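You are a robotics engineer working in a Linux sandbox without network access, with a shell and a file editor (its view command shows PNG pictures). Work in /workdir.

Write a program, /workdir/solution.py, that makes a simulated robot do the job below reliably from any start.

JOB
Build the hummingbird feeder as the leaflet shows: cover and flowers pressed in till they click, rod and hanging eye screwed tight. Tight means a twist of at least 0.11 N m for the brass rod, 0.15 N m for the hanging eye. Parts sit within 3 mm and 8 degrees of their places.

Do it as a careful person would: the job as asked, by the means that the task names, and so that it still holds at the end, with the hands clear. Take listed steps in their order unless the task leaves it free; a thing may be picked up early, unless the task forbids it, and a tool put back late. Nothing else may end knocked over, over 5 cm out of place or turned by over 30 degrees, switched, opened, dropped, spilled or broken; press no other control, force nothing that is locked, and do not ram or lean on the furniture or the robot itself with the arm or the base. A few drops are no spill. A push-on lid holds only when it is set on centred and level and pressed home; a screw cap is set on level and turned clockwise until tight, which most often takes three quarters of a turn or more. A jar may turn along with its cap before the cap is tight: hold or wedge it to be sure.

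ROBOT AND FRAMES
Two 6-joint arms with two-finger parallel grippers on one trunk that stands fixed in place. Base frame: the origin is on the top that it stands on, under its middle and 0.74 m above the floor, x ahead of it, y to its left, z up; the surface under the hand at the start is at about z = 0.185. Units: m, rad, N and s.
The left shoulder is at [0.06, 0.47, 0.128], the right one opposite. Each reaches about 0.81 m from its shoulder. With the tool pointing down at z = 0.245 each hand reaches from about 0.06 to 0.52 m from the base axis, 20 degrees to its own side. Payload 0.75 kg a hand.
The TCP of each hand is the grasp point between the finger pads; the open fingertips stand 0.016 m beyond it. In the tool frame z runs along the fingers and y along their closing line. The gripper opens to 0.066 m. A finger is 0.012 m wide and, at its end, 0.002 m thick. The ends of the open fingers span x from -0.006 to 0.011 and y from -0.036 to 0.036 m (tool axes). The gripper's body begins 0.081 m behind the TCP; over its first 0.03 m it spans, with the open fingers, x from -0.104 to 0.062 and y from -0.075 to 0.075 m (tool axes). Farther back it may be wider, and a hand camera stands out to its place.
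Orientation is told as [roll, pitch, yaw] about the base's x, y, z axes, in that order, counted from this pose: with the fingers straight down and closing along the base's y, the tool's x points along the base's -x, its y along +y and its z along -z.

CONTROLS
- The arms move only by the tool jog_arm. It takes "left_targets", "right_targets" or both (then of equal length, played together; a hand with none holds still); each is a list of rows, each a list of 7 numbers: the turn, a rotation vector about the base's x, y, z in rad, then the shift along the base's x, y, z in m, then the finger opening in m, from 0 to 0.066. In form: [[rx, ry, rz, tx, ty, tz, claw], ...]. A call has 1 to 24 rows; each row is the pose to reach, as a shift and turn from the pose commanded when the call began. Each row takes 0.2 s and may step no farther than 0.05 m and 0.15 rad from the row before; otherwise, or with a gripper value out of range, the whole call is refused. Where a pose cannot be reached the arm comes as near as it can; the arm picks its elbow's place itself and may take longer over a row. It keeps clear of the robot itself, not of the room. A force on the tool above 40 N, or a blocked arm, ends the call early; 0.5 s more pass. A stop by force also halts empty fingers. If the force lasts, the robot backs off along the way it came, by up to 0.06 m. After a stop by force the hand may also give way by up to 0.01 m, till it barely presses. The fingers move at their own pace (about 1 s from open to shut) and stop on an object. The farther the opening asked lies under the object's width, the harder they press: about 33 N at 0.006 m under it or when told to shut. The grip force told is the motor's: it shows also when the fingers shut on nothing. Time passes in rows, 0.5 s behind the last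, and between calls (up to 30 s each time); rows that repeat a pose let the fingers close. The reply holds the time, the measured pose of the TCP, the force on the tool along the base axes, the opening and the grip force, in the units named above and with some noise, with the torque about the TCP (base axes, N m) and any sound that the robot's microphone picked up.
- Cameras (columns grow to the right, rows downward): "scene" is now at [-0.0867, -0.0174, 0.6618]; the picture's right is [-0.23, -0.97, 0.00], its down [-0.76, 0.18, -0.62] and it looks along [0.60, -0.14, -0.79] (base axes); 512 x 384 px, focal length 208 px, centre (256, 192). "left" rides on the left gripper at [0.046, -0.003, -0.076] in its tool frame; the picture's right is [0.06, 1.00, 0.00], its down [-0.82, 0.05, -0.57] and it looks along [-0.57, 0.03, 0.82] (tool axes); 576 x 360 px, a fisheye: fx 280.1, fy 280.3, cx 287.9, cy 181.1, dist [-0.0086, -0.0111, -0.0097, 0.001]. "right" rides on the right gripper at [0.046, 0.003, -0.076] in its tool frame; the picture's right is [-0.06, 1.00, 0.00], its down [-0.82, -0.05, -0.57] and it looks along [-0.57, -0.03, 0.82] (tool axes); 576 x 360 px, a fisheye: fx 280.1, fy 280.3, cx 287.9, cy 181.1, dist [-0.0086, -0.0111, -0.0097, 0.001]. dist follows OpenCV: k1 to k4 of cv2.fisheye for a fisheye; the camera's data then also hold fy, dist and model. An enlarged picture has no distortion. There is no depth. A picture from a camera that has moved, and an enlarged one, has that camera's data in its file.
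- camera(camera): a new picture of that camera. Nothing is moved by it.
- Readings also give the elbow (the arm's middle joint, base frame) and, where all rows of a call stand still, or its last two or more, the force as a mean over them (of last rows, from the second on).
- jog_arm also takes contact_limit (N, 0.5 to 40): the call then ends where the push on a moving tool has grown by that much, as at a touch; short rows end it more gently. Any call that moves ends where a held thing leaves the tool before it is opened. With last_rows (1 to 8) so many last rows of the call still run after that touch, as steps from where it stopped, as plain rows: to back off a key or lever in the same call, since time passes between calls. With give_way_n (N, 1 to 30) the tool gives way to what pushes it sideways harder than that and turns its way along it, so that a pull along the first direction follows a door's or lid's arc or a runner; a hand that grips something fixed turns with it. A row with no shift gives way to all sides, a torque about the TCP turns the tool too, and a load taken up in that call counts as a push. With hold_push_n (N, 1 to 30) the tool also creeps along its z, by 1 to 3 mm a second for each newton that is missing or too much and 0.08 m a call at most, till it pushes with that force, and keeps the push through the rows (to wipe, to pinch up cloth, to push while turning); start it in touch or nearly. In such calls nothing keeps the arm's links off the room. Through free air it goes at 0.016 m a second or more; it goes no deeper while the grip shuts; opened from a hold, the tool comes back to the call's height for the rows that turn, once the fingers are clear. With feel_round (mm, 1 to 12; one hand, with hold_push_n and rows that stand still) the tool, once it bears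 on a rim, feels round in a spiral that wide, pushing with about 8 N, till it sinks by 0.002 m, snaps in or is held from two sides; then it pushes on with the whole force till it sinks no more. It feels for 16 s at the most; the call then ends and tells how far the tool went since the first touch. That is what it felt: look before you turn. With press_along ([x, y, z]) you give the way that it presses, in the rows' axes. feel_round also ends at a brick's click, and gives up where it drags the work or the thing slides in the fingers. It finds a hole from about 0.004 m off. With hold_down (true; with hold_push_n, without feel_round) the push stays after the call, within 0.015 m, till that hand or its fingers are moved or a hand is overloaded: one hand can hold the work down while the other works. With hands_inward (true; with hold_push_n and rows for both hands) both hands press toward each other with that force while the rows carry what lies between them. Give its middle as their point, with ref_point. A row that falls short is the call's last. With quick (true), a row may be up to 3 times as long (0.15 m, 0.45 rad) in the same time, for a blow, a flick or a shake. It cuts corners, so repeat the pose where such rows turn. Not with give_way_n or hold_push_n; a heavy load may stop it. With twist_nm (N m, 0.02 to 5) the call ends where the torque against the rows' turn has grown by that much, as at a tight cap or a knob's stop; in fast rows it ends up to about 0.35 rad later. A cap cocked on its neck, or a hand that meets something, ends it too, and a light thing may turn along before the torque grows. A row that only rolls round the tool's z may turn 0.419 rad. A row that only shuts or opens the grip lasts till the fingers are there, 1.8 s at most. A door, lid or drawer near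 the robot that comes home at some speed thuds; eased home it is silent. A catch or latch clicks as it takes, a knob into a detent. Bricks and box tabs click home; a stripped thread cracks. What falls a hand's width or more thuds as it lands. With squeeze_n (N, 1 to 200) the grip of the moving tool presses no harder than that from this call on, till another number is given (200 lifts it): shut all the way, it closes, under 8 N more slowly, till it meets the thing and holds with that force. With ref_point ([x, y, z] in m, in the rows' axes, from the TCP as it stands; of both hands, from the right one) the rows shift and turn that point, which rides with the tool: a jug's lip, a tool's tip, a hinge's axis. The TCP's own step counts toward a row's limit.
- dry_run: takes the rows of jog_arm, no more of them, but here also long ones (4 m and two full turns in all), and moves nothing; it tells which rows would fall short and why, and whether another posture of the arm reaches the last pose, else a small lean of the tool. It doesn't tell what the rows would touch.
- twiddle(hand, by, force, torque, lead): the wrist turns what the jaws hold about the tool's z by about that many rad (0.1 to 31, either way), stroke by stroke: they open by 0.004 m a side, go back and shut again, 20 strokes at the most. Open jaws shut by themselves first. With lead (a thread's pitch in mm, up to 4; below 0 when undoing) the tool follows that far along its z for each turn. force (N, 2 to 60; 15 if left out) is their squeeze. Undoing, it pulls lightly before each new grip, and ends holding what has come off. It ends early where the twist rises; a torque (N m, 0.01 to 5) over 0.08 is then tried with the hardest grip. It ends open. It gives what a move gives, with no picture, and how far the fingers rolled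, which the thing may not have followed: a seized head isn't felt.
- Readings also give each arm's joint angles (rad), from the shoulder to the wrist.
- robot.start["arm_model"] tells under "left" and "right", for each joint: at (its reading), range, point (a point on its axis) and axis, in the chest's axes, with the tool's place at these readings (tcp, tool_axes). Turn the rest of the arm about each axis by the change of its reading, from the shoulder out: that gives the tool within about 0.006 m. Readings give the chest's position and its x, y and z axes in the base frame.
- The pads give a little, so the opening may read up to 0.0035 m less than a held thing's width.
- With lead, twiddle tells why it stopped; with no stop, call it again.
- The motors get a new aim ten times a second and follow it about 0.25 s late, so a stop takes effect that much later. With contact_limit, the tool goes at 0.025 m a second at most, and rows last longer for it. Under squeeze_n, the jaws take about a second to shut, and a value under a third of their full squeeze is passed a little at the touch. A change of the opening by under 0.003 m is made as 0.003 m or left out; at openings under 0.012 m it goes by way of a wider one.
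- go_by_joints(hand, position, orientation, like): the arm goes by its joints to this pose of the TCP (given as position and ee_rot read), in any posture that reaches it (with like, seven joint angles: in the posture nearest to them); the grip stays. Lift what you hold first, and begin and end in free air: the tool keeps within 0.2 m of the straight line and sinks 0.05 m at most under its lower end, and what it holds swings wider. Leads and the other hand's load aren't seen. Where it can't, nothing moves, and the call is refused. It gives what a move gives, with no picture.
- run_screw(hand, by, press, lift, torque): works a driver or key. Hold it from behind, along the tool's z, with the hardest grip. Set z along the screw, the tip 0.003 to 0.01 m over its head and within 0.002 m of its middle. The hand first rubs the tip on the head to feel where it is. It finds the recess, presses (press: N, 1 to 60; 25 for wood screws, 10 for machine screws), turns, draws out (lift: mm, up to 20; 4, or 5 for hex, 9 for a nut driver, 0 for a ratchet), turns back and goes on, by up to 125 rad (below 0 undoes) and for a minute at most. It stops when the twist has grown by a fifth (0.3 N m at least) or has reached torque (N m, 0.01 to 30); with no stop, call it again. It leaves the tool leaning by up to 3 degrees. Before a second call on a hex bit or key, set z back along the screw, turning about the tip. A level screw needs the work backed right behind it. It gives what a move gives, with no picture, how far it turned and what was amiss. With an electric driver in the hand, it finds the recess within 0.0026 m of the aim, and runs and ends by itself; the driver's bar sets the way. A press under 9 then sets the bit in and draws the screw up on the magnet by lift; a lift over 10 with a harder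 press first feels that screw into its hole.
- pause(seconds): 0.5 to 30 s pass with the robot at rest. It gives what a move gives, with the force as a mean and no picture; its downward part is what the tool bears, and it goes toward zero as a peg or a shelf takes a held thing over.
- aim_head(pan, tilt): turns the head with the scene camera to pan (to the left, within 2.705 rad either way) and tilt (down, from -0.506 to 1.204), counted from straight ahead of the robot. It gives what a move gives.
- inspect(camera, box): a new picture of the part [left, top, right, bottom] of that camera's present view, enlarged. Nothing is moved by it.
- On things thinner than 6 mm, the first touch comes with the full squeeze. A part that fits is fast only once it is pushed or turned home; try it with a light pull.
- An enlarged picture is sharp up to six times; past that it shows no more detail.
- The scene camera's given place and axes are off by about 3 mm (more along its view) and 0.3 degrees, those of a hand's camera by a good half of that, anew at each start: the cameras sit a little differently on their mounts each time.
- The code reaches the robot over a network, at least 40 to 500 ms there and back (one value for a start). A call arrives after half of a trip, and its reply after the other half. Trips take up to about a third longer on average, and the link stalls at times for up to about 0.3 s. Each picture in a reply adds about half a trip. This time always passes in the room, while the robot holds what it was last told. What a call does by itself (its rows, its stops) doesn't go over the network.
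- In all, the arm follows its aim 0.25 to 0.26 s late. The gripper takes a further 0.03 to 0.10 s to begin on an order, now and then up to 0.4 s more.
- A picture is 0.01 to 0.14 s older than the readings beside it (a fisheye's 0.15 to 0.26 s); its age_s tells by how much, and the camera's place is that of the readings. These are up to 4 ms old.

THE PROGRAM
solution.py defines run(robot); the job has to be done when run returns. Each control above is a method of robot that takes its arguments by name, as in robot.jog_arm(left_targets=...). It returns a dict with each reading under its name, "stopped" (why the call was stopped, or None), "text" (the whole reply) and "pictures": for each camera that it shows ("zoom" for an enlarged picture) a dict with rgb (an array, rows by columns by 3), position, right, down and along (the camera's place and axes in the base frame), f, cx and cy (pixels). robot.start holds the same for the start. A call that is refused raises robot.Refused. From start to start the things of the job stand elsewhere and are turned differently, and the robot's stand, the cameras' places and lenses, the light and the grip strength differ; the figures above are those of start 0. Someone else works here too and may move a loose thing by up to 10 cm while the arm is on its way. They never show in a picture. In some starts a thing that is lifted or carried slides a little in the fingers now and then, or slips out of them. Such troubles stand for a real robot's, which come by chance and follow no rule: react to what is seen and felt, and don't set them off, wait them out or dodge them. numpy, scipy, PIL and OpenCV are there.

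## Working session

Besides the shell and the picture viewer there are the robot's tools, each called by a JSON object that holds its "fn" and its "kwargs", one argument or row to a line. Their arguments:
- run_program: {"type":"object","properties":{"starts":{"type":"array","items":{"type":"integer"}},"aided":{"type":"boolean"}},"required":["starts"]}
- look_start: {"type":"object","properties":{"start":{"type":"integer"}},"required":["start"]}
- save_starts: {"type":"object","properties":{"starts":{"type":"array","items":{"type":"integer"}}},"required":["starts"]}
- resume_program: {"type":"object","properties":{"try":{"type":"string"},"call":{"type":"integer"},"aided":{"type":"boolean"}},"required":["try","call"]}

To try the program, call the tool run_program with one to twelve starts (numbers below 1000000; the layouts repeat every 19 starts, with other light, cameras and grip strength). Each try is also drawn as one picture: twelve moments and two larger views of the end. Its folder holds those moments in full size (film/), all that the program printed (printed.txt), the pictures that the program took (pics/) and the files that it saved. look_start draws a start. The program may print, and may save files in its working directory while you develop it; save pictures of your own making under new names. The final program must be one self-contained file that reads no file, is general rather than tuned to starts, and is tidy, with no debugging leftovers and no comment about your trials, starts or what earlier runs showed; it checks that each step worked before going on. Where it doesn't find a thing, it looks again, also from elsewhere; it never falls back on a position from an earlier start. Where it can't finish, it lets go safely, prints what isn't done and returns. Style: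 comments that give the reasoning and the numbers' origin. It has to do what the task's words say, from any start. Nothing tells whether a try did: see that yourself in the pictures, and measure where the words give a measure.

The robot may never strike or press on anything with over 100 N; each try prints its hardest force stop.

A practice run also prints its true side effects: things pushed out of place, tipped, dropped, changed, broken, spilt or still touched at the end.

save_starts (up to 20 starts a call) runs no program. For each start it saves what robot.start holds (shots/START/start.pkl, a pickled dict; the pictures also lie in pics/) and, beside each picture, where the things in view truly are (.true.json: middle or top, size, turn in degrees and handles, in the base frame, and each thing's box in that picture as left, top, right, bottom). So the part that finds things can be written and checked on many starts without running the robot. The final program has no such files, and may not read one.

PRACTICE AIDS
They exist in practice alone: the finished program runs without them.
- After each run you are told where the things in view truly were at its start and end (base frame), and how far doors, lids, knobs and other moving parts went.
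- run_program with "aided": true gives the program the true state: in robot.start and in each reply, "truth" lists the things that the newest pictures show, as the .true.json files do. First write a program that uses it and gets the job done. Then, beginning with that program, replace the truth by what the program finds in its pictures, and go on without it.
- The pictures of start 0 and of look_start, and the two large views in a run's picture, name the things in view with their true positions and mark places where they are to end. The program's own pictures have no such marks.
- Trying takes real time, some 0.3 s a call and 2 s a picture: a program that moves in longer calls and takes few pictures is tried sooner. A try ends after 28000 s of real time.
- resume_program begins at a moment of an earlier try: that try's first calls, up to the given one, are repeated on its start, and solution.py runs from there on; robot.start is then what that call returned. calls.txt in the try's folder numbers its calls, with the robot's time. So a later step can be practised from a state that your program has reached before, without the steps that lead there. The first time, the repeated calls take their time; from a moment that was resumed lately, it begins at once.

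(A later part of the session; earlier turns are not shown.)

{"fn": "resume_program", "kwargs": {
  "try": "runs/013_start0",
  "call": 65,
  "aided": true
}}

```text
start 0: the program ran to its end; ended at 248 s after 98 calls; force stops 0; side effects: none; picture: runs/017_start0/film.png
truly, at the start (base frame, m): nectar basin middle [0.46, -0.089, 0.033], turned -67.0 degrees; perch ring middle [0.421, -0.327, 0.02], turned 91.0 degrees; ant moat cup middle [0.585, -0.264, 0.018], turned 91.0 degrees; feeder cover middle [0.431, 0.142, 0.02], turned 90.0 degrees; flower port middle [0.591, 0.084, 0.019], turned 90.0 degrees; flower port middle [0.591, 0.144, 0.019], turned 90.0 degrees; flower port middle [0.624, 0.245, 0.017], turned -80.0 degrees; brass rod middle [0.589, -0.336, 0.057], turned 91.0 degrees; hanging eye middle [0.59, -0.396, 0.029], turned 91.0 degrees; breakfast plate middle [0.255, -0.83, 0.196], turned 180.0 degrees; berry bowl middle [0.295, -1.035, 0.208], turned 180.0 degrees
truly, at the end (base frame, m): nectar basin middle [0.401, -0.059, 0.033], turned -68.0 degrees; perch ring middle [0.401, -0.059, 0.021], turned 121.0 degrees; ant moat cup middle [0.585, -0.264, 0.018], turned 91.0 degrees; feeder cover middle [0.401, -0.059, 0.043], turned 60.0 degrees; flower port middle [0.442, -0.084, 0.044], turned 105.0 degrees; flower port middle [0.401, -0.011, 0.044], turned 105.0 degrees; flower port middle [0.359, -0.083, 0.044], turned -91.0 degrees; brass rod middle [0.589, -0.336, 0.057], turned 91.0 degrees; hanging eye middle [0.59, -0.396, 0.029], turned 91.0 degrees; feeder leaflet middle [0.18, -0.06, 0.133], turned 90.0 degrees; flower tray middle [0.471, 0.143, 0.009], turned 90.0 degrees; perch tray middle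 [0.471, -0.326, 0.007], turned 91.0 degrees
ft m0.85 s0.77 at [591.9 145.4  30.2] moved [-0.4  0.1  0.1] [ 0.2 -0.4  0.5]
 [125] check_grip flower by left m0.89 s0.77 at [403.4  -9.9  60.3] moved [-0.2 -0.   0.1] [-0.3  0.2 -0.7]
 [125] bring cover by left m0.90 s0.32 at [400.9 -56.6  31.8] moved [ 0.2 -0.1  0.2] [-0.2  0.  -0.4]
   err [-0.2 -0.2  1. ]
   in foot [401.   -8.   37.6] F [ 0.8 -3.2 11.3] w 27.3 t 197.4
   press foot [401.   -8.1  37.5] F [-7.8  9.6  7.5] w 27.3 t 198.7
   press foot [401.1  -8.1  37.4] F [ 2.9 -6.1 16.4] w 27.3 t 200.1
   [131] jog_arm None ['heard: snap']
   press foot [400.8  -7.8  36.2] F [  6.7 -11.1  19.9] w 27.3 t 201.4
   press foot [400.4  -6.8  36.7] F [ 0.3 -0.1  0.6] w 27.3 t 202.8
True
 [135] look flower by left m0.90 s1.00 at [400.4  -7.1  36.8] moved [-0.  -0.4  0.1] [-0.1 -0.1  0.3]
   true feeder cover [400. -58.  28.] yaw 59.0 tilt 0
   true flower port [441.  -83.   32.5] yaw 104.0 tilt 0
   true flower port [401.  -10.   32.5] yaw 104.0 tilt 0
   true flower port [624.  245.    5.5] yaw -80.0 tilt 0
== flower1 at call 135
 [137] look flower by left m0.93 s1.00 at [622.7 246.    8.5] moved [-10.5   2.    4.5] [-0.1 -0.  -1.1]
tilt 22.500000000000004
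 [139] look flower by left m0.87 s1.00 at [623.9 246.2   8.4] moved [ 1.2  0.3 -0.1] [-0.2  0.1 -0. ]
   grasped foot [623.7 247.    8.6] F [1.6 0.  4.8] w 27.3 t 224.2
 [149] check_grip flower by left m0.85 s0.75 at [623.6 246.3  29. ] moved [-0.1 -0.8  0.4] [ 0.6 -1.4 -0.1]
 [152] check_grip flower by left m0.83 s0.76 at [360.1 -79.6  56.5] moved [-0.2  0.1  0.2] [-0.1  0.1 -0.3]
 [152] bring cover by left m0.88 s0.36 at [400.8 -55.7  31.2] moved [-0.1  1.  -0.6] [-0.1  0.1 -0.3]
   err [-0.2  0.5 -0. ]
   in foot [359.1 -79.6  38.3] F [ 3.3 -6.1 10.4] w 27.3 t 235.6
   press foot [359.4 -80.   38.1] F [  8.4 -14.2  16.3] w 27.3 t 237.0
   press foot [359.4 -80.   37.9] F [  9.  -15.1  18.1] w 27.3 t 238.3
   press foot [359.4 -79.9  37.9] F [ 3.4 -5.7 16.8] w 27.3 t 239.7
   press foot [359.4 -79.9  37.9] F [-0.4  1.  17.9] w 27.3 t 241.1
   [159] jog_arm None ['heard: snap']
   press foot [359.  -79.6  36.8] F [-6.5 10.7 16.7] w 27.3 t 242.5
   press foot [359.  -79.6  37. ] F [ 5.2 -8.4  3.5] w 27.3 t 243.9
True
 [163] look flower by left m0.90 s1.00 at [359.  -79.8  37.4] moved [ 0.1 -0.2  0.4] [-0.  -0.   0.4]
   true feeder cover [401. -59.  28.] yaw 60.0 tilt 0
   true flower port [442.  -84.   32.5] yaw 105.0 tilt 0
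   true flower port [359.  -83.   32.5] yaw -91.0 tilt 0
== flower2 at call 163
```

```bash
cd /workdir && head -62 runs/017_start0/printed.txt | cut -c1-150
```

```text
    foot [457.3 -87.4  32.9] F [ 4.3 -4.5  7.7] w 32.9 t 108.4
   press foot [457.7 -87.7  32.8] F [-4.3  7.5  7.9] w 32.9 t 109.8
   press foot [457.9 -87.8  32.7] F [ 7.3 -9.5 14.5] w 32.9 t 111.1
   press foot [457.8 -87.7  32.6] F [  8.9 -10.   16.4] w 32.9 t 112.5
   press foot [457.6 -87.7  32.5] F [ 3.8 -5.3 17.7] w 32.9 t 113.9
   [71] jog_arm None ['heard: snap']
   press foot [457.8 -87.2  31.5] F [ 13.3 -16.2  23.1] w 32.9 t 115.2
   press foot [457.3 -86.7  31.7] F [-14.5  17.   -3.2] w 32.9 t 116.6
True
   up foot [457.2 -85.9  38. ] F [-7.3  9.2 -9.7] w 32.9 t 117.8
    foot [399.8 -54.8  33.3] F [ 15.5 -21.1  -7.5] w 32.9 t 120.0
    foot [400.6 -56.   30.9] F [  9.5 -11.8   6.6] w 32.9 t 121.3
   up foot [401.7 -57.5  71.8] F [ 1.2 -0.1 -8.5] w 46.9 t 125.7
 [79] look cover by left m0.95 s0.81 at [400.5 -56.1  31.7] moved [-0.2 -0.2  0.8] [ 0.  0. -1.]
   true nectar basin [400.  -59.    0.5] yaw -68.0 tilt 0
   true perch ring [400. -58.   6.] yaw 121.0 tilt 0
   true feeder cover [400. -59.  28.] yaw 60.0 tilt 0
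== moved at call 79
 [81] look flower by left m0.77 s1.00 at [589.7  85.9  10.6] moved [-11.9   4.7   6.4] [-0.1 -0.1 -1.8]
tilt 30.000000000000004
 [83] look flower by left m0.88 s0.99 at [590.9  86.2  10.7] moved [1.2 0.3 0.1] [ 0.   0.1 -0.1]
   grasped foot [591.   86.4  10.5] F [-10.6   5.5   2.3] w 27.3 t 141.0
 [90] check_grip flower by left m0.89 s0.77 at [592.9  84.7  33.3] moved [-0.  -0.9  0.6] [-0.  -1.3  0.6]
 [92] check_grip flower by left m0.89 s0.77 at [441.5 -79.4  57.7] moved [ 0.1 -0.1 -0.1] [ 0.  -0.1 -0.1]
 [92] bring cover by left m0.81 s0.31 at [400.7 -56.5  31.6] moved [ 0.3 -0.4 -0.1] [ 0.  -0.   0.1]
   err [ 0.5  0.2 -0.1]
   in foot [442.2 -81.5  37.6] F [ 16.4 -20.7   4.7] w 27.3 t 154.5
   press foot [441.9 -81.5  37.6] F [ 12.9 -17.9   6.2] w 27.3 t 155.9
   press foot [441.6 -81.2  37.5] F [-3.7  6.9  1.2] w 27.3 t 157.2
   press foot [441.8 -81.3  37.4] F [ 15.2 -20.3  12.9] w 27.3 t 158.6
   press foot [441.6 -81.3  37.4] F [ 6.5 -8.4 11. ] w 27.3 t 159.9
   press foot [441.5 -80.8  37.4] F [-7.9 11.4  8. ] w 27.3 t 161.3
   press foot [441.7 -80.8  37.2] F [ 7.4 -8.  17.2] w 27.3 t 162.7
   press foot [441.6 -80.6  37.3] F [ 1.1  0.  18.5] w 27.3 t 164.0
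   [106] jog_arm None ['heard: snap']
   press foot [441.5 -80.4  36.3] F [ 5.3 -7.3 19.2] w 27.3 t 165.3
   press foot [441.5 -80.4  36.5] F [-8.3 13.3 -1.8] w 27.3 t 166.7
True
 [110] look flower by left m0.80 s0.98 at [441.1 -80.3  37.2] moved [-0.4  0.1  0.7] [-0.2  0.   0.1]
   true feeder cover [400. -59.  28.] yaw 59.0 tilt 0
   true flower port [442.  -83.   32.5] yaw 105.0 tilt 0
   true flower port [624.  245.    5.5] yaw -80.0 tilt 0
== flower0 at call 110
 [112] look flower by left m0.87 s1.00 at [590.1 145.3  11. ] moved [-11.7   3.3   7.1] [-0.  -0.1  1.6]
tilt 22.500000000000004
 [114] look flower by left m0.88 s1.00 at [590.8 145.5  10.7] moved [ 0.8  0.2 -0.2] [-0.1  0.1 -0. ]
   grasped foot [590.9 145.4  10.7] F [-12.3   5.9   3.2] w 27.3 t 185.4
 [122] check_grip flower by left m0.85 s0.77 at [591.9 145.4  30.2] moved [-0.4  0.1  0.1] [ 0.2 -0.4  0.5]
 [125] check_grip flower by left m0.89 s0.77 at [403.4  -9.9  60.3] moved [-0.2 -0.   0.1] [-0.3  0.2 -0.7]
 [125] bring cover by left m0.90 s0.32 at [400.9 -56.6  31.8] moved [ 0.2 -0.1  0.2] [-0.2  0.  -0.4]
   err [-0.2 -0.2  1. ]
   in foot [401.   -8.   37.6] F [ 0.8 -3.2 11.3] w 27.3 t 197.4
   press foot [401.   -8.1  37.5] F [-7.8  9.6  7.5] w 27.3 t 198.7
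   press foot [401.1  -8.1  37.4] F [ 2.9 -6.1 16.4] w 27.3 t 200.1
   [131] jog_arm None ['heard: snap']
   press foot [400.8  -7.8  36.2] F [  6.7 -11.1  19.9] w 27.3 t 201.4
   press foot [400.4  -6.8  36.7] F [ 0.3 -0.1  0.6] w 27.3 t 202.8
True
 [135] look flower by left m0.90 s1.00 at [400.4  -7.1  36.8] moved [-0.  -0.4  0.1] [-0.1 -0.1  0.3]
   true feeder cover [400. -58.  28.] yaw 59.0 tilt 0
   true flower port [441.  -83.   32.5] yaw 104.0 tilt 0
   true flower port [401.  -10.   32.5] yaw 104.0 tilt 0
```

```bash
cd /workdir && ls && wc -l src/*.py && cat src/a_core.py
```

```text
build.py
d1.py
d2.py
d3.py
d4.py
d5.py
dev.py
e1.py
e2.py
e3.py
e4.py
e5.py
e6.py
fit0.py
kin0.py
lib0.py
pics
runs
sh.py
shots
solution.py
src
start0
tmp
   88 src/a_core.py
  330 src/b_vision.py
  224 src/c_arm.py
  244 src/d_bench.py
   92 src/debug.py
   19 src/t1.py
   41 src/t2.py
   17 src/t3.py
   29 src/t4.py
   13 src/t_noise.py
   21 src/t_servo.py
   17 src/t_survey.py
 1135 total
import itertools

import cv2
import numpy as np
from scipy.spatial import ConvexHull
from scipy.spatial.transform import Rotation

# ----------------------------------------------------------------------------------------------
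# Poses: 4 x 4 matrices in the base frame. Lengths are millimetres; only the calls use metres.
# ----------------------------------------------------------------------------------------------

UP = np.array([0.0, 0.0, 1.0])
FINGERS_DOWN = np.diag([-1.0, 1.0, -1.0])
DEG = np.pi / 180


class Trouble(Exception):
    """A step did not work as it should."""


def norm(v):
    return float(np.linalg.norm(v))


def unit(v):
    return v / (np.linalg.norm(v, axis=-1, keepdims=True) + 1e-12)


def turn(vector):
    return Rotation.from_rotvec(vector).as_matrix()


def turn_between(a, b):
    """The least rotation vector that takes the unit vector a to b."""
    return unit(np.cross(a, b)) * np.arccos(np.clip(a @ b, -1, 1))


def pose(place=(0, 0, 0), axes=np.eye(3)):
    result = np.eye(4)
    result[:3, :3], result[:3, 3] = axes, place
    return result


def inverse(a):
    return pose(-a[:3, :3].T @ a[:3, 3], a[:3, :3].T)


def carry(a, points):
    return np.asarray(points, float) @ a[:3, :3].T + a[:3, 3]


def shifted(a, by):
    return pose(a[:3, 3] + by, a[:3, :3])


def turned(a, vector, about):
    return pose(about + turn(vector) @ (a[:3, 3] - about), turn(vector) @ a[:3, :3])


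def difference(a, b):
    """The shift and the rotation vector that lead from pose a to pose b."""
    return b[:3, 3] - a[:3, 3], Rotation.from_matrix(b[:3, :3] @ a[:3, :3].T).as_rotvec()


def between(a, b, share):
    shift, vector = difference(a, b)
    return pose(a[:3, 3] + share * shift, turn(share * vector) @ a[:3, :3])


def lean_of(a):
    """The angle between a part's axis and the vertical."""
    return float(np.arccos(np.clip(a[2, 2], -1, 1)))


def upright(a):
    """The same place and heading, with the axis set vertical."""
    return turned(a, turn_between(a[:3, 2], UP), a[:3, 3])


def tool_axes(heading, tilt):
    """The tool with its fingers tilted from straight down toward the heading, camera behind."""
    return Rotation.from_euler("ZY", [heading, -tilt]).as_matrix() @ FINGERS_DOWN


def camera_pose(data):
    return pose(1000 * np.asarray(data["position"], float),
                Rotation.from_matrix(np.array([data["right"], data["down"], data["along"]]).T).as_matrix())
```

```bash
cd /workdir && cat src/b_vision.py
```

```text
# ----------------------------------------------------------------------------------------------
# The parts, as edges to look for and as solids that hide edges. A part's origin is the middle
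# of its foot, its z runs up its axis.
# ----------------------------------------------------------------------------------------------


def circle(radius, z, x=0.0, y=0.0, middle=0.0, span=2 * np.pi):
    """Points of a level circle or arc, each with its tangent."""
    count = int(min(90, 10 + 1.6 * radius) * span / (2 * np.pi)) + 1
    a = middle + span * ((np.arange(count) + 0.5) / count - 0.5)
    return np.c_[x + radius * np.cos(a), y + radius * np.sin(a), z + 0 * a, -np.sin(a), np.cos(a), 0 * a]


def line(start, end, count):
    start, end = np.array(start, float), np.array(end, float)
    return np.c_[np.linspace(start, end, count), np.tile(unit(end - start), (count, 1))]


def around(radius, count):
    return [(radius * np.cos(a), radius * np.sin(a)) for a in 2 * np.pi * np.arange(count) / count]


class Shape:
    """creases: fixed edges. sides: upright cylinders (radius, bottom, top, x, y). wires: (middle
    line, radius). tubes: solids (inner, outer, bottom, top, x, y). spin: the turn after which
    the part looks the same, 0 for a round one."""

    def __init__(self, name, colour, creases, sides=(), wires=(), tubes=(), spin=0.0):
        self.name, self.colour, self.wires, self.spin = name, colour, wires, spin
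        self.creases = np.vstack(creases)
        self.sides = [(*side, 0.0, 0.0)[:5] for side in sides]
        self.tubes = [(*tube, 0.0, 0.0)[:6] for tube in tubes]
        self.points = points = self.edges(np.array([1e3, 0, 1e3]))[:, :3]
        self.height = points[:, 2].max()
        self.radius = np.linalg.norm(points[:, :2], axis=1).max()
        self.middle = np.array([0, 0, self.height / 2])
        self.hull = np.array([(x, y, z) for x, y in around(1.04 * self.radius, 12) for z in (0, self.height)])
        self.size = np.linalg.norm(points - self.middle, axis=1).max()

    def edges(self, eye):
        """The creases and the outlines as they show from the eye, in the part's frame."""
        found = [self.creases]
        for radius, bottom, top, x, y in self.sides:
            toward = np.arctan2(eye[1] - y, eye[0] - x)
            half = np.arccos(min(1.0, radius / (np.hypot(eye[0] - x, eye[1] - y) + 1e-9)))
            for a in (toward - half, toward + half):
                foot = (x + radius * np.cos(a), y + radius * np.sin(a))
                found.append(line((*foot, bottom + 0.7), (*foot, top - 0.7), int(3 + (top - bottom) / 3)))
        for middle, radius in self.wires:
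            across = radius * unit(np.cross(middle[:, 3:], middle[:, :3] - eye))
            found += [middle + np.c_[side * across, 0 * across] for side in (1, -1)]
        return np.vstack(found)

    def hides(self, points, eye):
        """Which points have one of the tubes, shrunk by 0.3 mm, between them and the eye."""
        way, hidden = eye - points, np.zeros(len(points), bool)
        flat = (way[:, :2] ** 2).sum(1) + 1e-9
        rise = np.where(abs(way[:, 2]) < 1e-6, 1e-6, way[:, 2])
        for inner, outer, bottom, top, x, y in self.tubes:
            start = points[:, :2] - (x, y)
            nearest = -(start * way[:, :2]).sum(1) / flat
            miss = (start ** 2).sum(1) / flat - nearest ** 2
            within = np.sqrt(np.maximum((outer - 0.3) ** 2 / flat - miss, 0))
            bore = np.sqrt(np.maximum((inner + 0.3) ** 2 / flat - miss, 0)) * (inner > 0)
            a, b = (bottom + 0.3 - points[:, 2]) / rise, (top - 0.3 - points[:, 2]) / rise
            enter = np.maximum(np.maximum(np.minimum(a, b), nearest - within), 0)
            leave = np.minimum(np.minimum(np.maximum(a, b), nearest + within), 1)
            hidden |= (leave > enter) & ~((enter > nearest - bore) & (leave < nearest + bore))
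        return hidden


class Block:
    """A convex body, such as a piece of a gripper."""

    def __init__(self, corners, margin=0.0):
        hull = ConvexHull(corners)
        self.corners = corners[hull.vertices]
        self.faces = np.unique(hull.equations.round(6), axis=0) - [0, 0, 0, margin]

    def gap(self, points):
        """The distance to the nearest point; beside an edge it is reckoned a little short."""
        return (points @ self.faces[:, :3].T + self.faces[:, 3]).max(1).min(initial=1e3)

    def hides(self, points, eye):
        start = points @ self.faces[:, :3].T + self.faces[:, 3]
        slope = (eye - points) @ self.faces[:, :3].T
        share = -start / np.where(abs(slope) < 1e-9, 1e-9, slope)
        return np.where(slope < 0, share, 0).max(1).clip(0) < np.where(slope >= 0, share, 1).min(1).clip(None, 1)


def gripper_blocks(width, margin=0.0):
    """Both fingers, each widening from 12 x 2 mm at its end to 55 x 19 mm, and the body."""
    sections = (16, (-4, 8), (0, 2)), (-45, (-22, 33), (2, 21)), (-75, (-22, 28), (2, 21))
    fingers = [[(x, side * (width / 2 + y), z) for z, xs, ys in sections for x in xs for y in ys] for side in (1, -1)]
    body = list(itertools.product((-104, 62), (-75, 75), (-81, -180)))
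    return [Block(np.array(corners, float), margin) for corners in (*fingers, body)]


# The sizes are measured in enlarged pictures from the hand cameras.
PORTS = around(48, 3)
BASIN = Shape("basin", None,
              [circle(68.6, 36.6), circle(66.4, 36.6), circle(76, 4.8), circle(76, 6.7), circle(70, 6.7),
               circle(8, 4.6), circle(2.1, 65), circle(3, 58.2)],
              sides=[(8, 6, 55), (3, 58, 64), (70, 8, 34)], tubes=[(70, 76, 4.8, 6.7), (0, 3, 58, 64.3)])
RING = Shape("perch ring", "red", [circle(radius, z) for radius in (71.2, 75) for z in (0, 13.3)],
             wires=[(circle(96.1, 25.5), 2.95)] + [(line((*a, 11), (*b, 22), 8), 2.5)
                                                  for a, b in zip(around(78, 4), around(92, 4))],
             tubes=[(71.2, 75, 0, 13.3), (94, 98.2, 23.5, 27.5)], spin=np.pi / 2)
COVER = Shape("cover", "red",
              [circle(74, 0), circle(74, 12), circle(17, 12), circle(17, 30), circle(8.6, 30)]
              + [circle(radius, 14, *port) for port in PORTS for radius in (11, 6.1)],
              sides=[(17, 12, 30), (74, 0, 12)], tubes=[(8.6, 74, 0, 12), (8.6, 17, 11, 30)], spin=2 * np.pi / 3)
FLOWER = Shape("flower", "yellow",
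               [circle(1.6, 19.7), circle(3.5, 0)]
               + [circle(radius, z, x, y, np.arctan2(y, x), 2.2)
                  for radius, out, z in ((6.3, 7.7, 13.2), (6.5, 8, 22), (5.45, 6.5, 23)) for x, y in around(out, 6)],
               sides=[(4.5, 1, 10)] + [(6.4, 15, 21, *petal) for petal in around(7.9, 6)],
               tubes=[(8, 12.5, 18, 22), (0, 9, 13, 19.8), (0, 4.5, 1, 14)]
               + [(0, 6.55, 13, 19.8, *petal) for petal in around(7.7, 6)], spin=np.pi / 3)
ROD = Shape("brass rod", "yellow",
            [circle(10.7, 0), circle(9.4, 19), circle(4, 19), circle(9, 66.5), circle(9, 69.7), circle(3, 69.7),
             circle(3, 94), circle(2, 103)],
            sides=[(10.8, 0, 18), (4, 19, 66.5), (3, 69.7, 94)],
            tubes=[(0, 10.7, 0, 18), (0, 4, 0, 67), (0, 9, 66.5, 69.7), (0, 3, 0, 102)])
MOAT = Shape("moat cup", "red", [circle(24, 0), circle(24, 23), circle(21.1, 23), circle(7, 26), circle(3.55, 26)],
             sides=[(24, 0, 23), (7, 5, 26)], tubes=[(21.1, 24, 0, 23), (3.55, 24, 0, 3), (3.55, 7, 0, 26)])
EYE = Shape("hanging eye", "yellow", [circle(10.7, 0), circle(9.2, 16)], sides=[(10.8, 0, 15)],
            wires=[(circle(12.8, 0)[:, [0, 2, 1, 3, 5, 4]] + [0, 0, 30.1, 0, 0, 0], 2.15)],
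            tubes=[(0, 10.7, 0, 15)], spin=np.pi)


# ----------------------------------------------------------------------------------------------
# Seeing: a part's pose is the one at which its edges lie on the picture's edges.
# ----------------------------------------------------------------------------------------------


def colour_mask(rgb, colour):
    """By ratios, and loosely, as the colour cast varies: wood may pass for yellow."""
    red, green, blue = cv2.GaussianBlur(rgb.astype(np.float32), (0, 0), 0.8).transpose(2, 0, 1) + 1
    if colour == "red":
        return (green < 0.62 * red) & (green - blue < 0.4 * (red - green)) & (red > 40)
    return (blue < 0.66 * green) & (green - blue > 0.5 * (red - green)) & (red > 50)


class Picture:
    """An enlarged picture, which has no distortion."""

    def __init__(self, data, arm, screens):
        self.rgb, self.arm, self.screens = np.asarray(data["rgb"]), arm, screens
        self.focal, self.centre = data["f"], np.array([data["cx"], data["cy"]]) - 0.5
        self.smooth = cv2.GaussianBlur(self.rgb.astype(np.float32), (0, 0), 0.8)
        self.given = camera_pose(data)
        self.fields = {}
        if arm:
            self.joints = arm.backward(self.given @ inverse(arm.mount))

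    @property
    def tool(self):
        return self.arm.forward(self.joints + self.arm.offset)

    @property
    def pose(self):
        return self.tool @ self.arm.mount if self.arm else self.given

    def pixels(self, points):
        """Where points of the camera's frame show."""
        return self.focal * points[..., :2] / np.maximum(points[..., 2:], 1.0) + self.centre

    def holds(self, pixels):
        return np.all((pixels > 3) & (pixels < np.array(self.rgb.shape[1::-1]) - 4), axis=-1)

    def outline(self, shape, local, screens):
        """The unhidden edge points of a part at a pose in the camera's frame: the points in
        that frame, their pixels and the normals there."""
        eye = inverse(local)[:3, 3]
        edges = shape.edges(eye)
        edges = edges[~shape.hides(edges[:, :3], eye)]
        points = carry(local, edges[:, :3])
        seen = np.ones(len(points), bool)
        for screen, into in screens:
            seen &= ~screen.hides(carry(into, points), into[:3, 3])
        points, tangents = points[seen], edges[seen, 3:] @ local[:3, :3].T
        pixels = self.pixels(points)
        along = unit(self.pixels(points + 0.05 * tangents) - pixels)
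        return points, pixels, np.c_[-along[:, 1], along[:, 0]]

    def field(self, colour, blur):
        """The edges' directions as doubled angles, of length 1 where the edge is clear. Clutter
        cancels out in them. Only edges beside the colour count."""
        key = colour, round(blur, 1)
        if key not in self.fields:
            dx, dy = (cv2.Sobel(self.smooth, -1, *order) / 8 for order in ((1, 0), (0, 1)))
            xx, yy, xy = (cv2.GaussianBlur(v.sum(2), (0, 0), 1.0) for v in (dx * dx, dy * dy, dx * dy))
            field = np.dstack([xx - yy, 2 * xy]) / (xx + yy + 12)[..., None]
            if colour:
                field *= cv2.dilate(colour_mask(self.rgb, colour).astype(np.uint8), np.ones((7, 7)))[..., None]
            self.fields[key] = cv2.GaussianBlur(field, (0, 0), blur)
        return self.fields[key]

    def edge_offsets(self, pixels, normals, reach):
        """How far along each normal the edge lies, or nan. From afar it isn't clear which edge
        is the right one, so all pull alike."""
        steps = np.arange(-reach - 1, reach + 1.01, 0.5)
        profile = 0
        for aside in (-1.5, 0, 1.5):
            at = (pixels + aside * normals[:, ::-1] * (-1, 1))[:, None] + normals[:, None] * steps[:, None]
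            profile += cv2.remap(self.smooth, at.astype(np.float32), None, cv2.INTER_LINEAR,
                                 borderMode=cv2.BORDER_REPLICATE) / 3
        slope = np.linalg.norm(profile[:, 2:] - profile[:, :-2], axis=2)
        before, here, after, steps = slope[:, :-2], slope[:, 1:-1], slope[:, 2:], steps[2:-2]
        merit = ((here >= after) & (here > before) & (here > 2.5)) * np.sqrt(here.clip(0, 15))
        merit = merit * np.exp(-2 * (steps / (reach + 1)) ** 2)
        if reach > 3:
            return np.where(merit.any(1), merit @ steps / (merit.sum(1) + 1e-9), np.nan)
        best = np.arange(len(pixels)), merit.argmax(1)
        nudge = 0.25 * (before - after)[best] / np.minimum((before - 2 * here + after)[best], -1e-6)
        return np.where(merit[best] > 0, steps[best[1]] + nudge, np.nan)


class Sight:
    """A part as one picture shows it. match is the share of its unhidden edge that was found."""

    def __init__(self, shape, picture, local, spread, match, shown):
        self.shape, self.picture, self.local = shape, picture, local
        self.spread, self.match, self.shown = spread, match, shown

    @property
    def pose(self):
        return self.picture.pose @ self.local


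def screens_in(picture, others):
    """What may hide a part, each with the step from the camera's frame into its own."""
    camera = picture.pose
    return picture.screens + [(shape, inverse(place) @ camera) for shape, place in others]


def fit(shape, picture, guess, doubt, others=(), start=None):
    """Gauss-Newton steps from a guess, with edges sought ever nearer, from 12 pixels to 2.
    doubt holds how far the guess may be off: across, in height (mm) and in lean (rad)."""
    camera, screens = picture.pose, screens_in(picture, others)
    weights = 1 / np.array([doubt[0], doubt[0], doubt[1], doubt[2], doubt[2], doubt[2]]) ** 2
    prior = np.diag(weights)
    prior[3:, 3:] += np.outer(guess[:3, 2], guess[:3, 2]) * (10 - weights[5])
    now, normal = guess if start is None else start, prior
    for reach in np.r_[np.geomspace(12, 2, 14), 2]:
        points, pixels, normals = picture.outline(shape, inverse(camera) @ now, screens)
        inside = picture.holds(pixels)
        if inside.sum() < 12:
            return Sight(shape, picture, inverse(camera) @ now, np.linalg.inv(prior), 0.0, 0.0)
        points, pixels, normals = points[inside], pixels[inside], normals[inside]
        offsets = picture.edge_offsets(pixels, normals, round(reach))
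        found, offsets = ~np.isnan(offsets), np.nan_to_num(offsets)
        rates = np.c_[picture.focal * normals, -((pixels - picture.centre) * normals).sum(1)] / points[:, 2:]
        rates = rates @ camera[:3, :3].T
        rates = np.c_[rates, np.cross(carry(camera, points) - now[:3, 3], rates)]
        trust = found / (1 + (offsets / (0.3 * reach)) ** 2) ** 2 / (0.3 * reach) ** 2
        normal = prior + rates.T @ (trust[:, None] * rates)
        step = np.linalg.solve(normal, rates.T @ (trust * offsets) + prior @ np.concatenate(difference(now, guess)))
        now = pose(now[:3, 3] + step[:3], turn(step[3:]) @ now[:3, :3])
    # An edge counts as found within a pixel, or within the 0.15 mm to which the sizes are known.
    good = found & (abs(offsets) < max(1.0, 0.15 * picture.focal / points[:, 2].mean()))
    field = picture.field(shape.colour, 0.5)[tuple(np.round(pixels[:, ::-1]).astype(int).T)]
    good &= (field * doubled(normals)).sum(1) > 0.1
    whole = len(picture.outline(shape, inverse(camera) @ now, [])[0])
    return Sight(shape, picture, inverse(camera) @ now, np.linalg.inv(normal), good.mean(), len(good) / whole)


def doubled(normals):
    return np.c_[normals[:, 0] ** 2 - normals[:, 1] ** 2, 2 * normals[:, 0] * normals[:, 1]]


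def spins(shape, guess):
    """The guess, spun about its axis in steps that move the part's rim by about 4 mm."""
    count = int(np.clip(shape.spin * shape.radius / 4, 1, 20))
    return [guess @ pose(axes=turn(UP * a)) for a in shape.spin * np.arange(count) / count]


def hunt(shape, picture, guesses, reach, others=(), keep=3):
    """Slides each guess over a level square of that reach, and gives the poses whose edges
    agree best with the picture's."""
    camera, screens, ranked = picture.pose, screens_in(picture, others), []
    scale = picture.focal / max(carry(inverse(camera), guesses[0][:3, 3])[2], 30)
    step = max(reach / 14, 2 / scale)
    field = picture.field(shape.colour, max(1.0, 0.6 * step * scale))
    ticks = step * np.arange(-round(reach / step), round(reach / step) + 1)
    shifts = np.array([(x, y, 0) for x in ticks for y in ticks])
    for guess in guesses:
        points, _, normals = picture.outline(shape, inverse(camera) @ guess, screens)
        if len(points) < 12:
            continue
        pixels = picture.pixels(points + (shifts @ camera[:3, :3])[:, None])
        met = cv2.remap(field, pixels.astype(np.float32), None, cv2.INTER_LINEAR)
        scores = (met * doubled(normals)).sum((1, 2)) / (len(points) + 30)
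        grid = scores.reshape(len(ticks), -1).astype(np.float32)
        peaks = np.flatnonzero(grid >= cv2.dilate(grid, np.ones((3, 3))))
        ranked += [(scores[i], shifted(guess, shifts[i])) for i in peaks[np.argsort(-scores[peaks])[:keep]]]
    return sorted(ranked, key=lambda entry: -entry[0])[:keep]


def locate(shape, picture, guess, reach, doubt, others=(), any_spin=True):
    """The best sight of a part within reach of the guess."""
    starts = [place for _, place in hunt(shape, picture, [guess], reach, others, keep=2)]
    if any_spin and shape.spin and starts:
        starts = [hunt(shape, picture, spins(shape, place), 3, others, keep=1)[0][1] for place in starts]
    best, guess = max(((fit(shape, picture, place, doubt, others), place) for place in [guess] + starts),
                      key=lambda pair: pair[0].match)
    # A fit can catch on a neighbouring edge. Other leans and distances may free it.
    for axis, sign in itertools.product(range(3), (1, -1)):
        if 0.35 < best.match < 0.8 and doubt[2] > 0.012:
            middle = carry(best.pose, shape.middle)
            start = (turned(best.pose, sign * doubt[2] * np.eye(3)[axis], middle) if axis < 2
                     else shifted(best.pose, sign * doubt[1] * unit(middle - picture.pose[:3, 3])))
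            best = max(best, fit(shape, picture, guess, doubt, others, start), key=lambda sight: sight.match)
    return best


def scan(shape, picture, middle, reach, guesses, keep=4):
    """Seeks a part all over a square of the table, lying as one of the guesses at the origin."""
    ticks = 80 * np.arange(-(reach // 80), reach // 80 + 1)
    into, ranked = inverse(picture.pose), []
    for x, y in itertools.product(middle[0] + ticks, middle[1] + ticks):
        if np.all(abs(picture.pixels(carry(into, (x, y, 0))) / picture.rgb.shape[1::-1] - 0.5) < 0.6):
            ranked += hunt(shape, picture, [shifted(guess, (x, y, 0)) for guess in guesses], 42, keep=2)
    sights = []
    for _, place in sorted(ranked, key=lambda entry: -entry[0]):
        if len(sights) < keep and all(norm(place[:2, 3] - s.pose[:2, 3]) > 15 for s in sights):
            sights.append(locate(shape, picture, place, 4, (5, 2, 0.01)))
    return sorted(sights, key=lambda s: -s.match)
```

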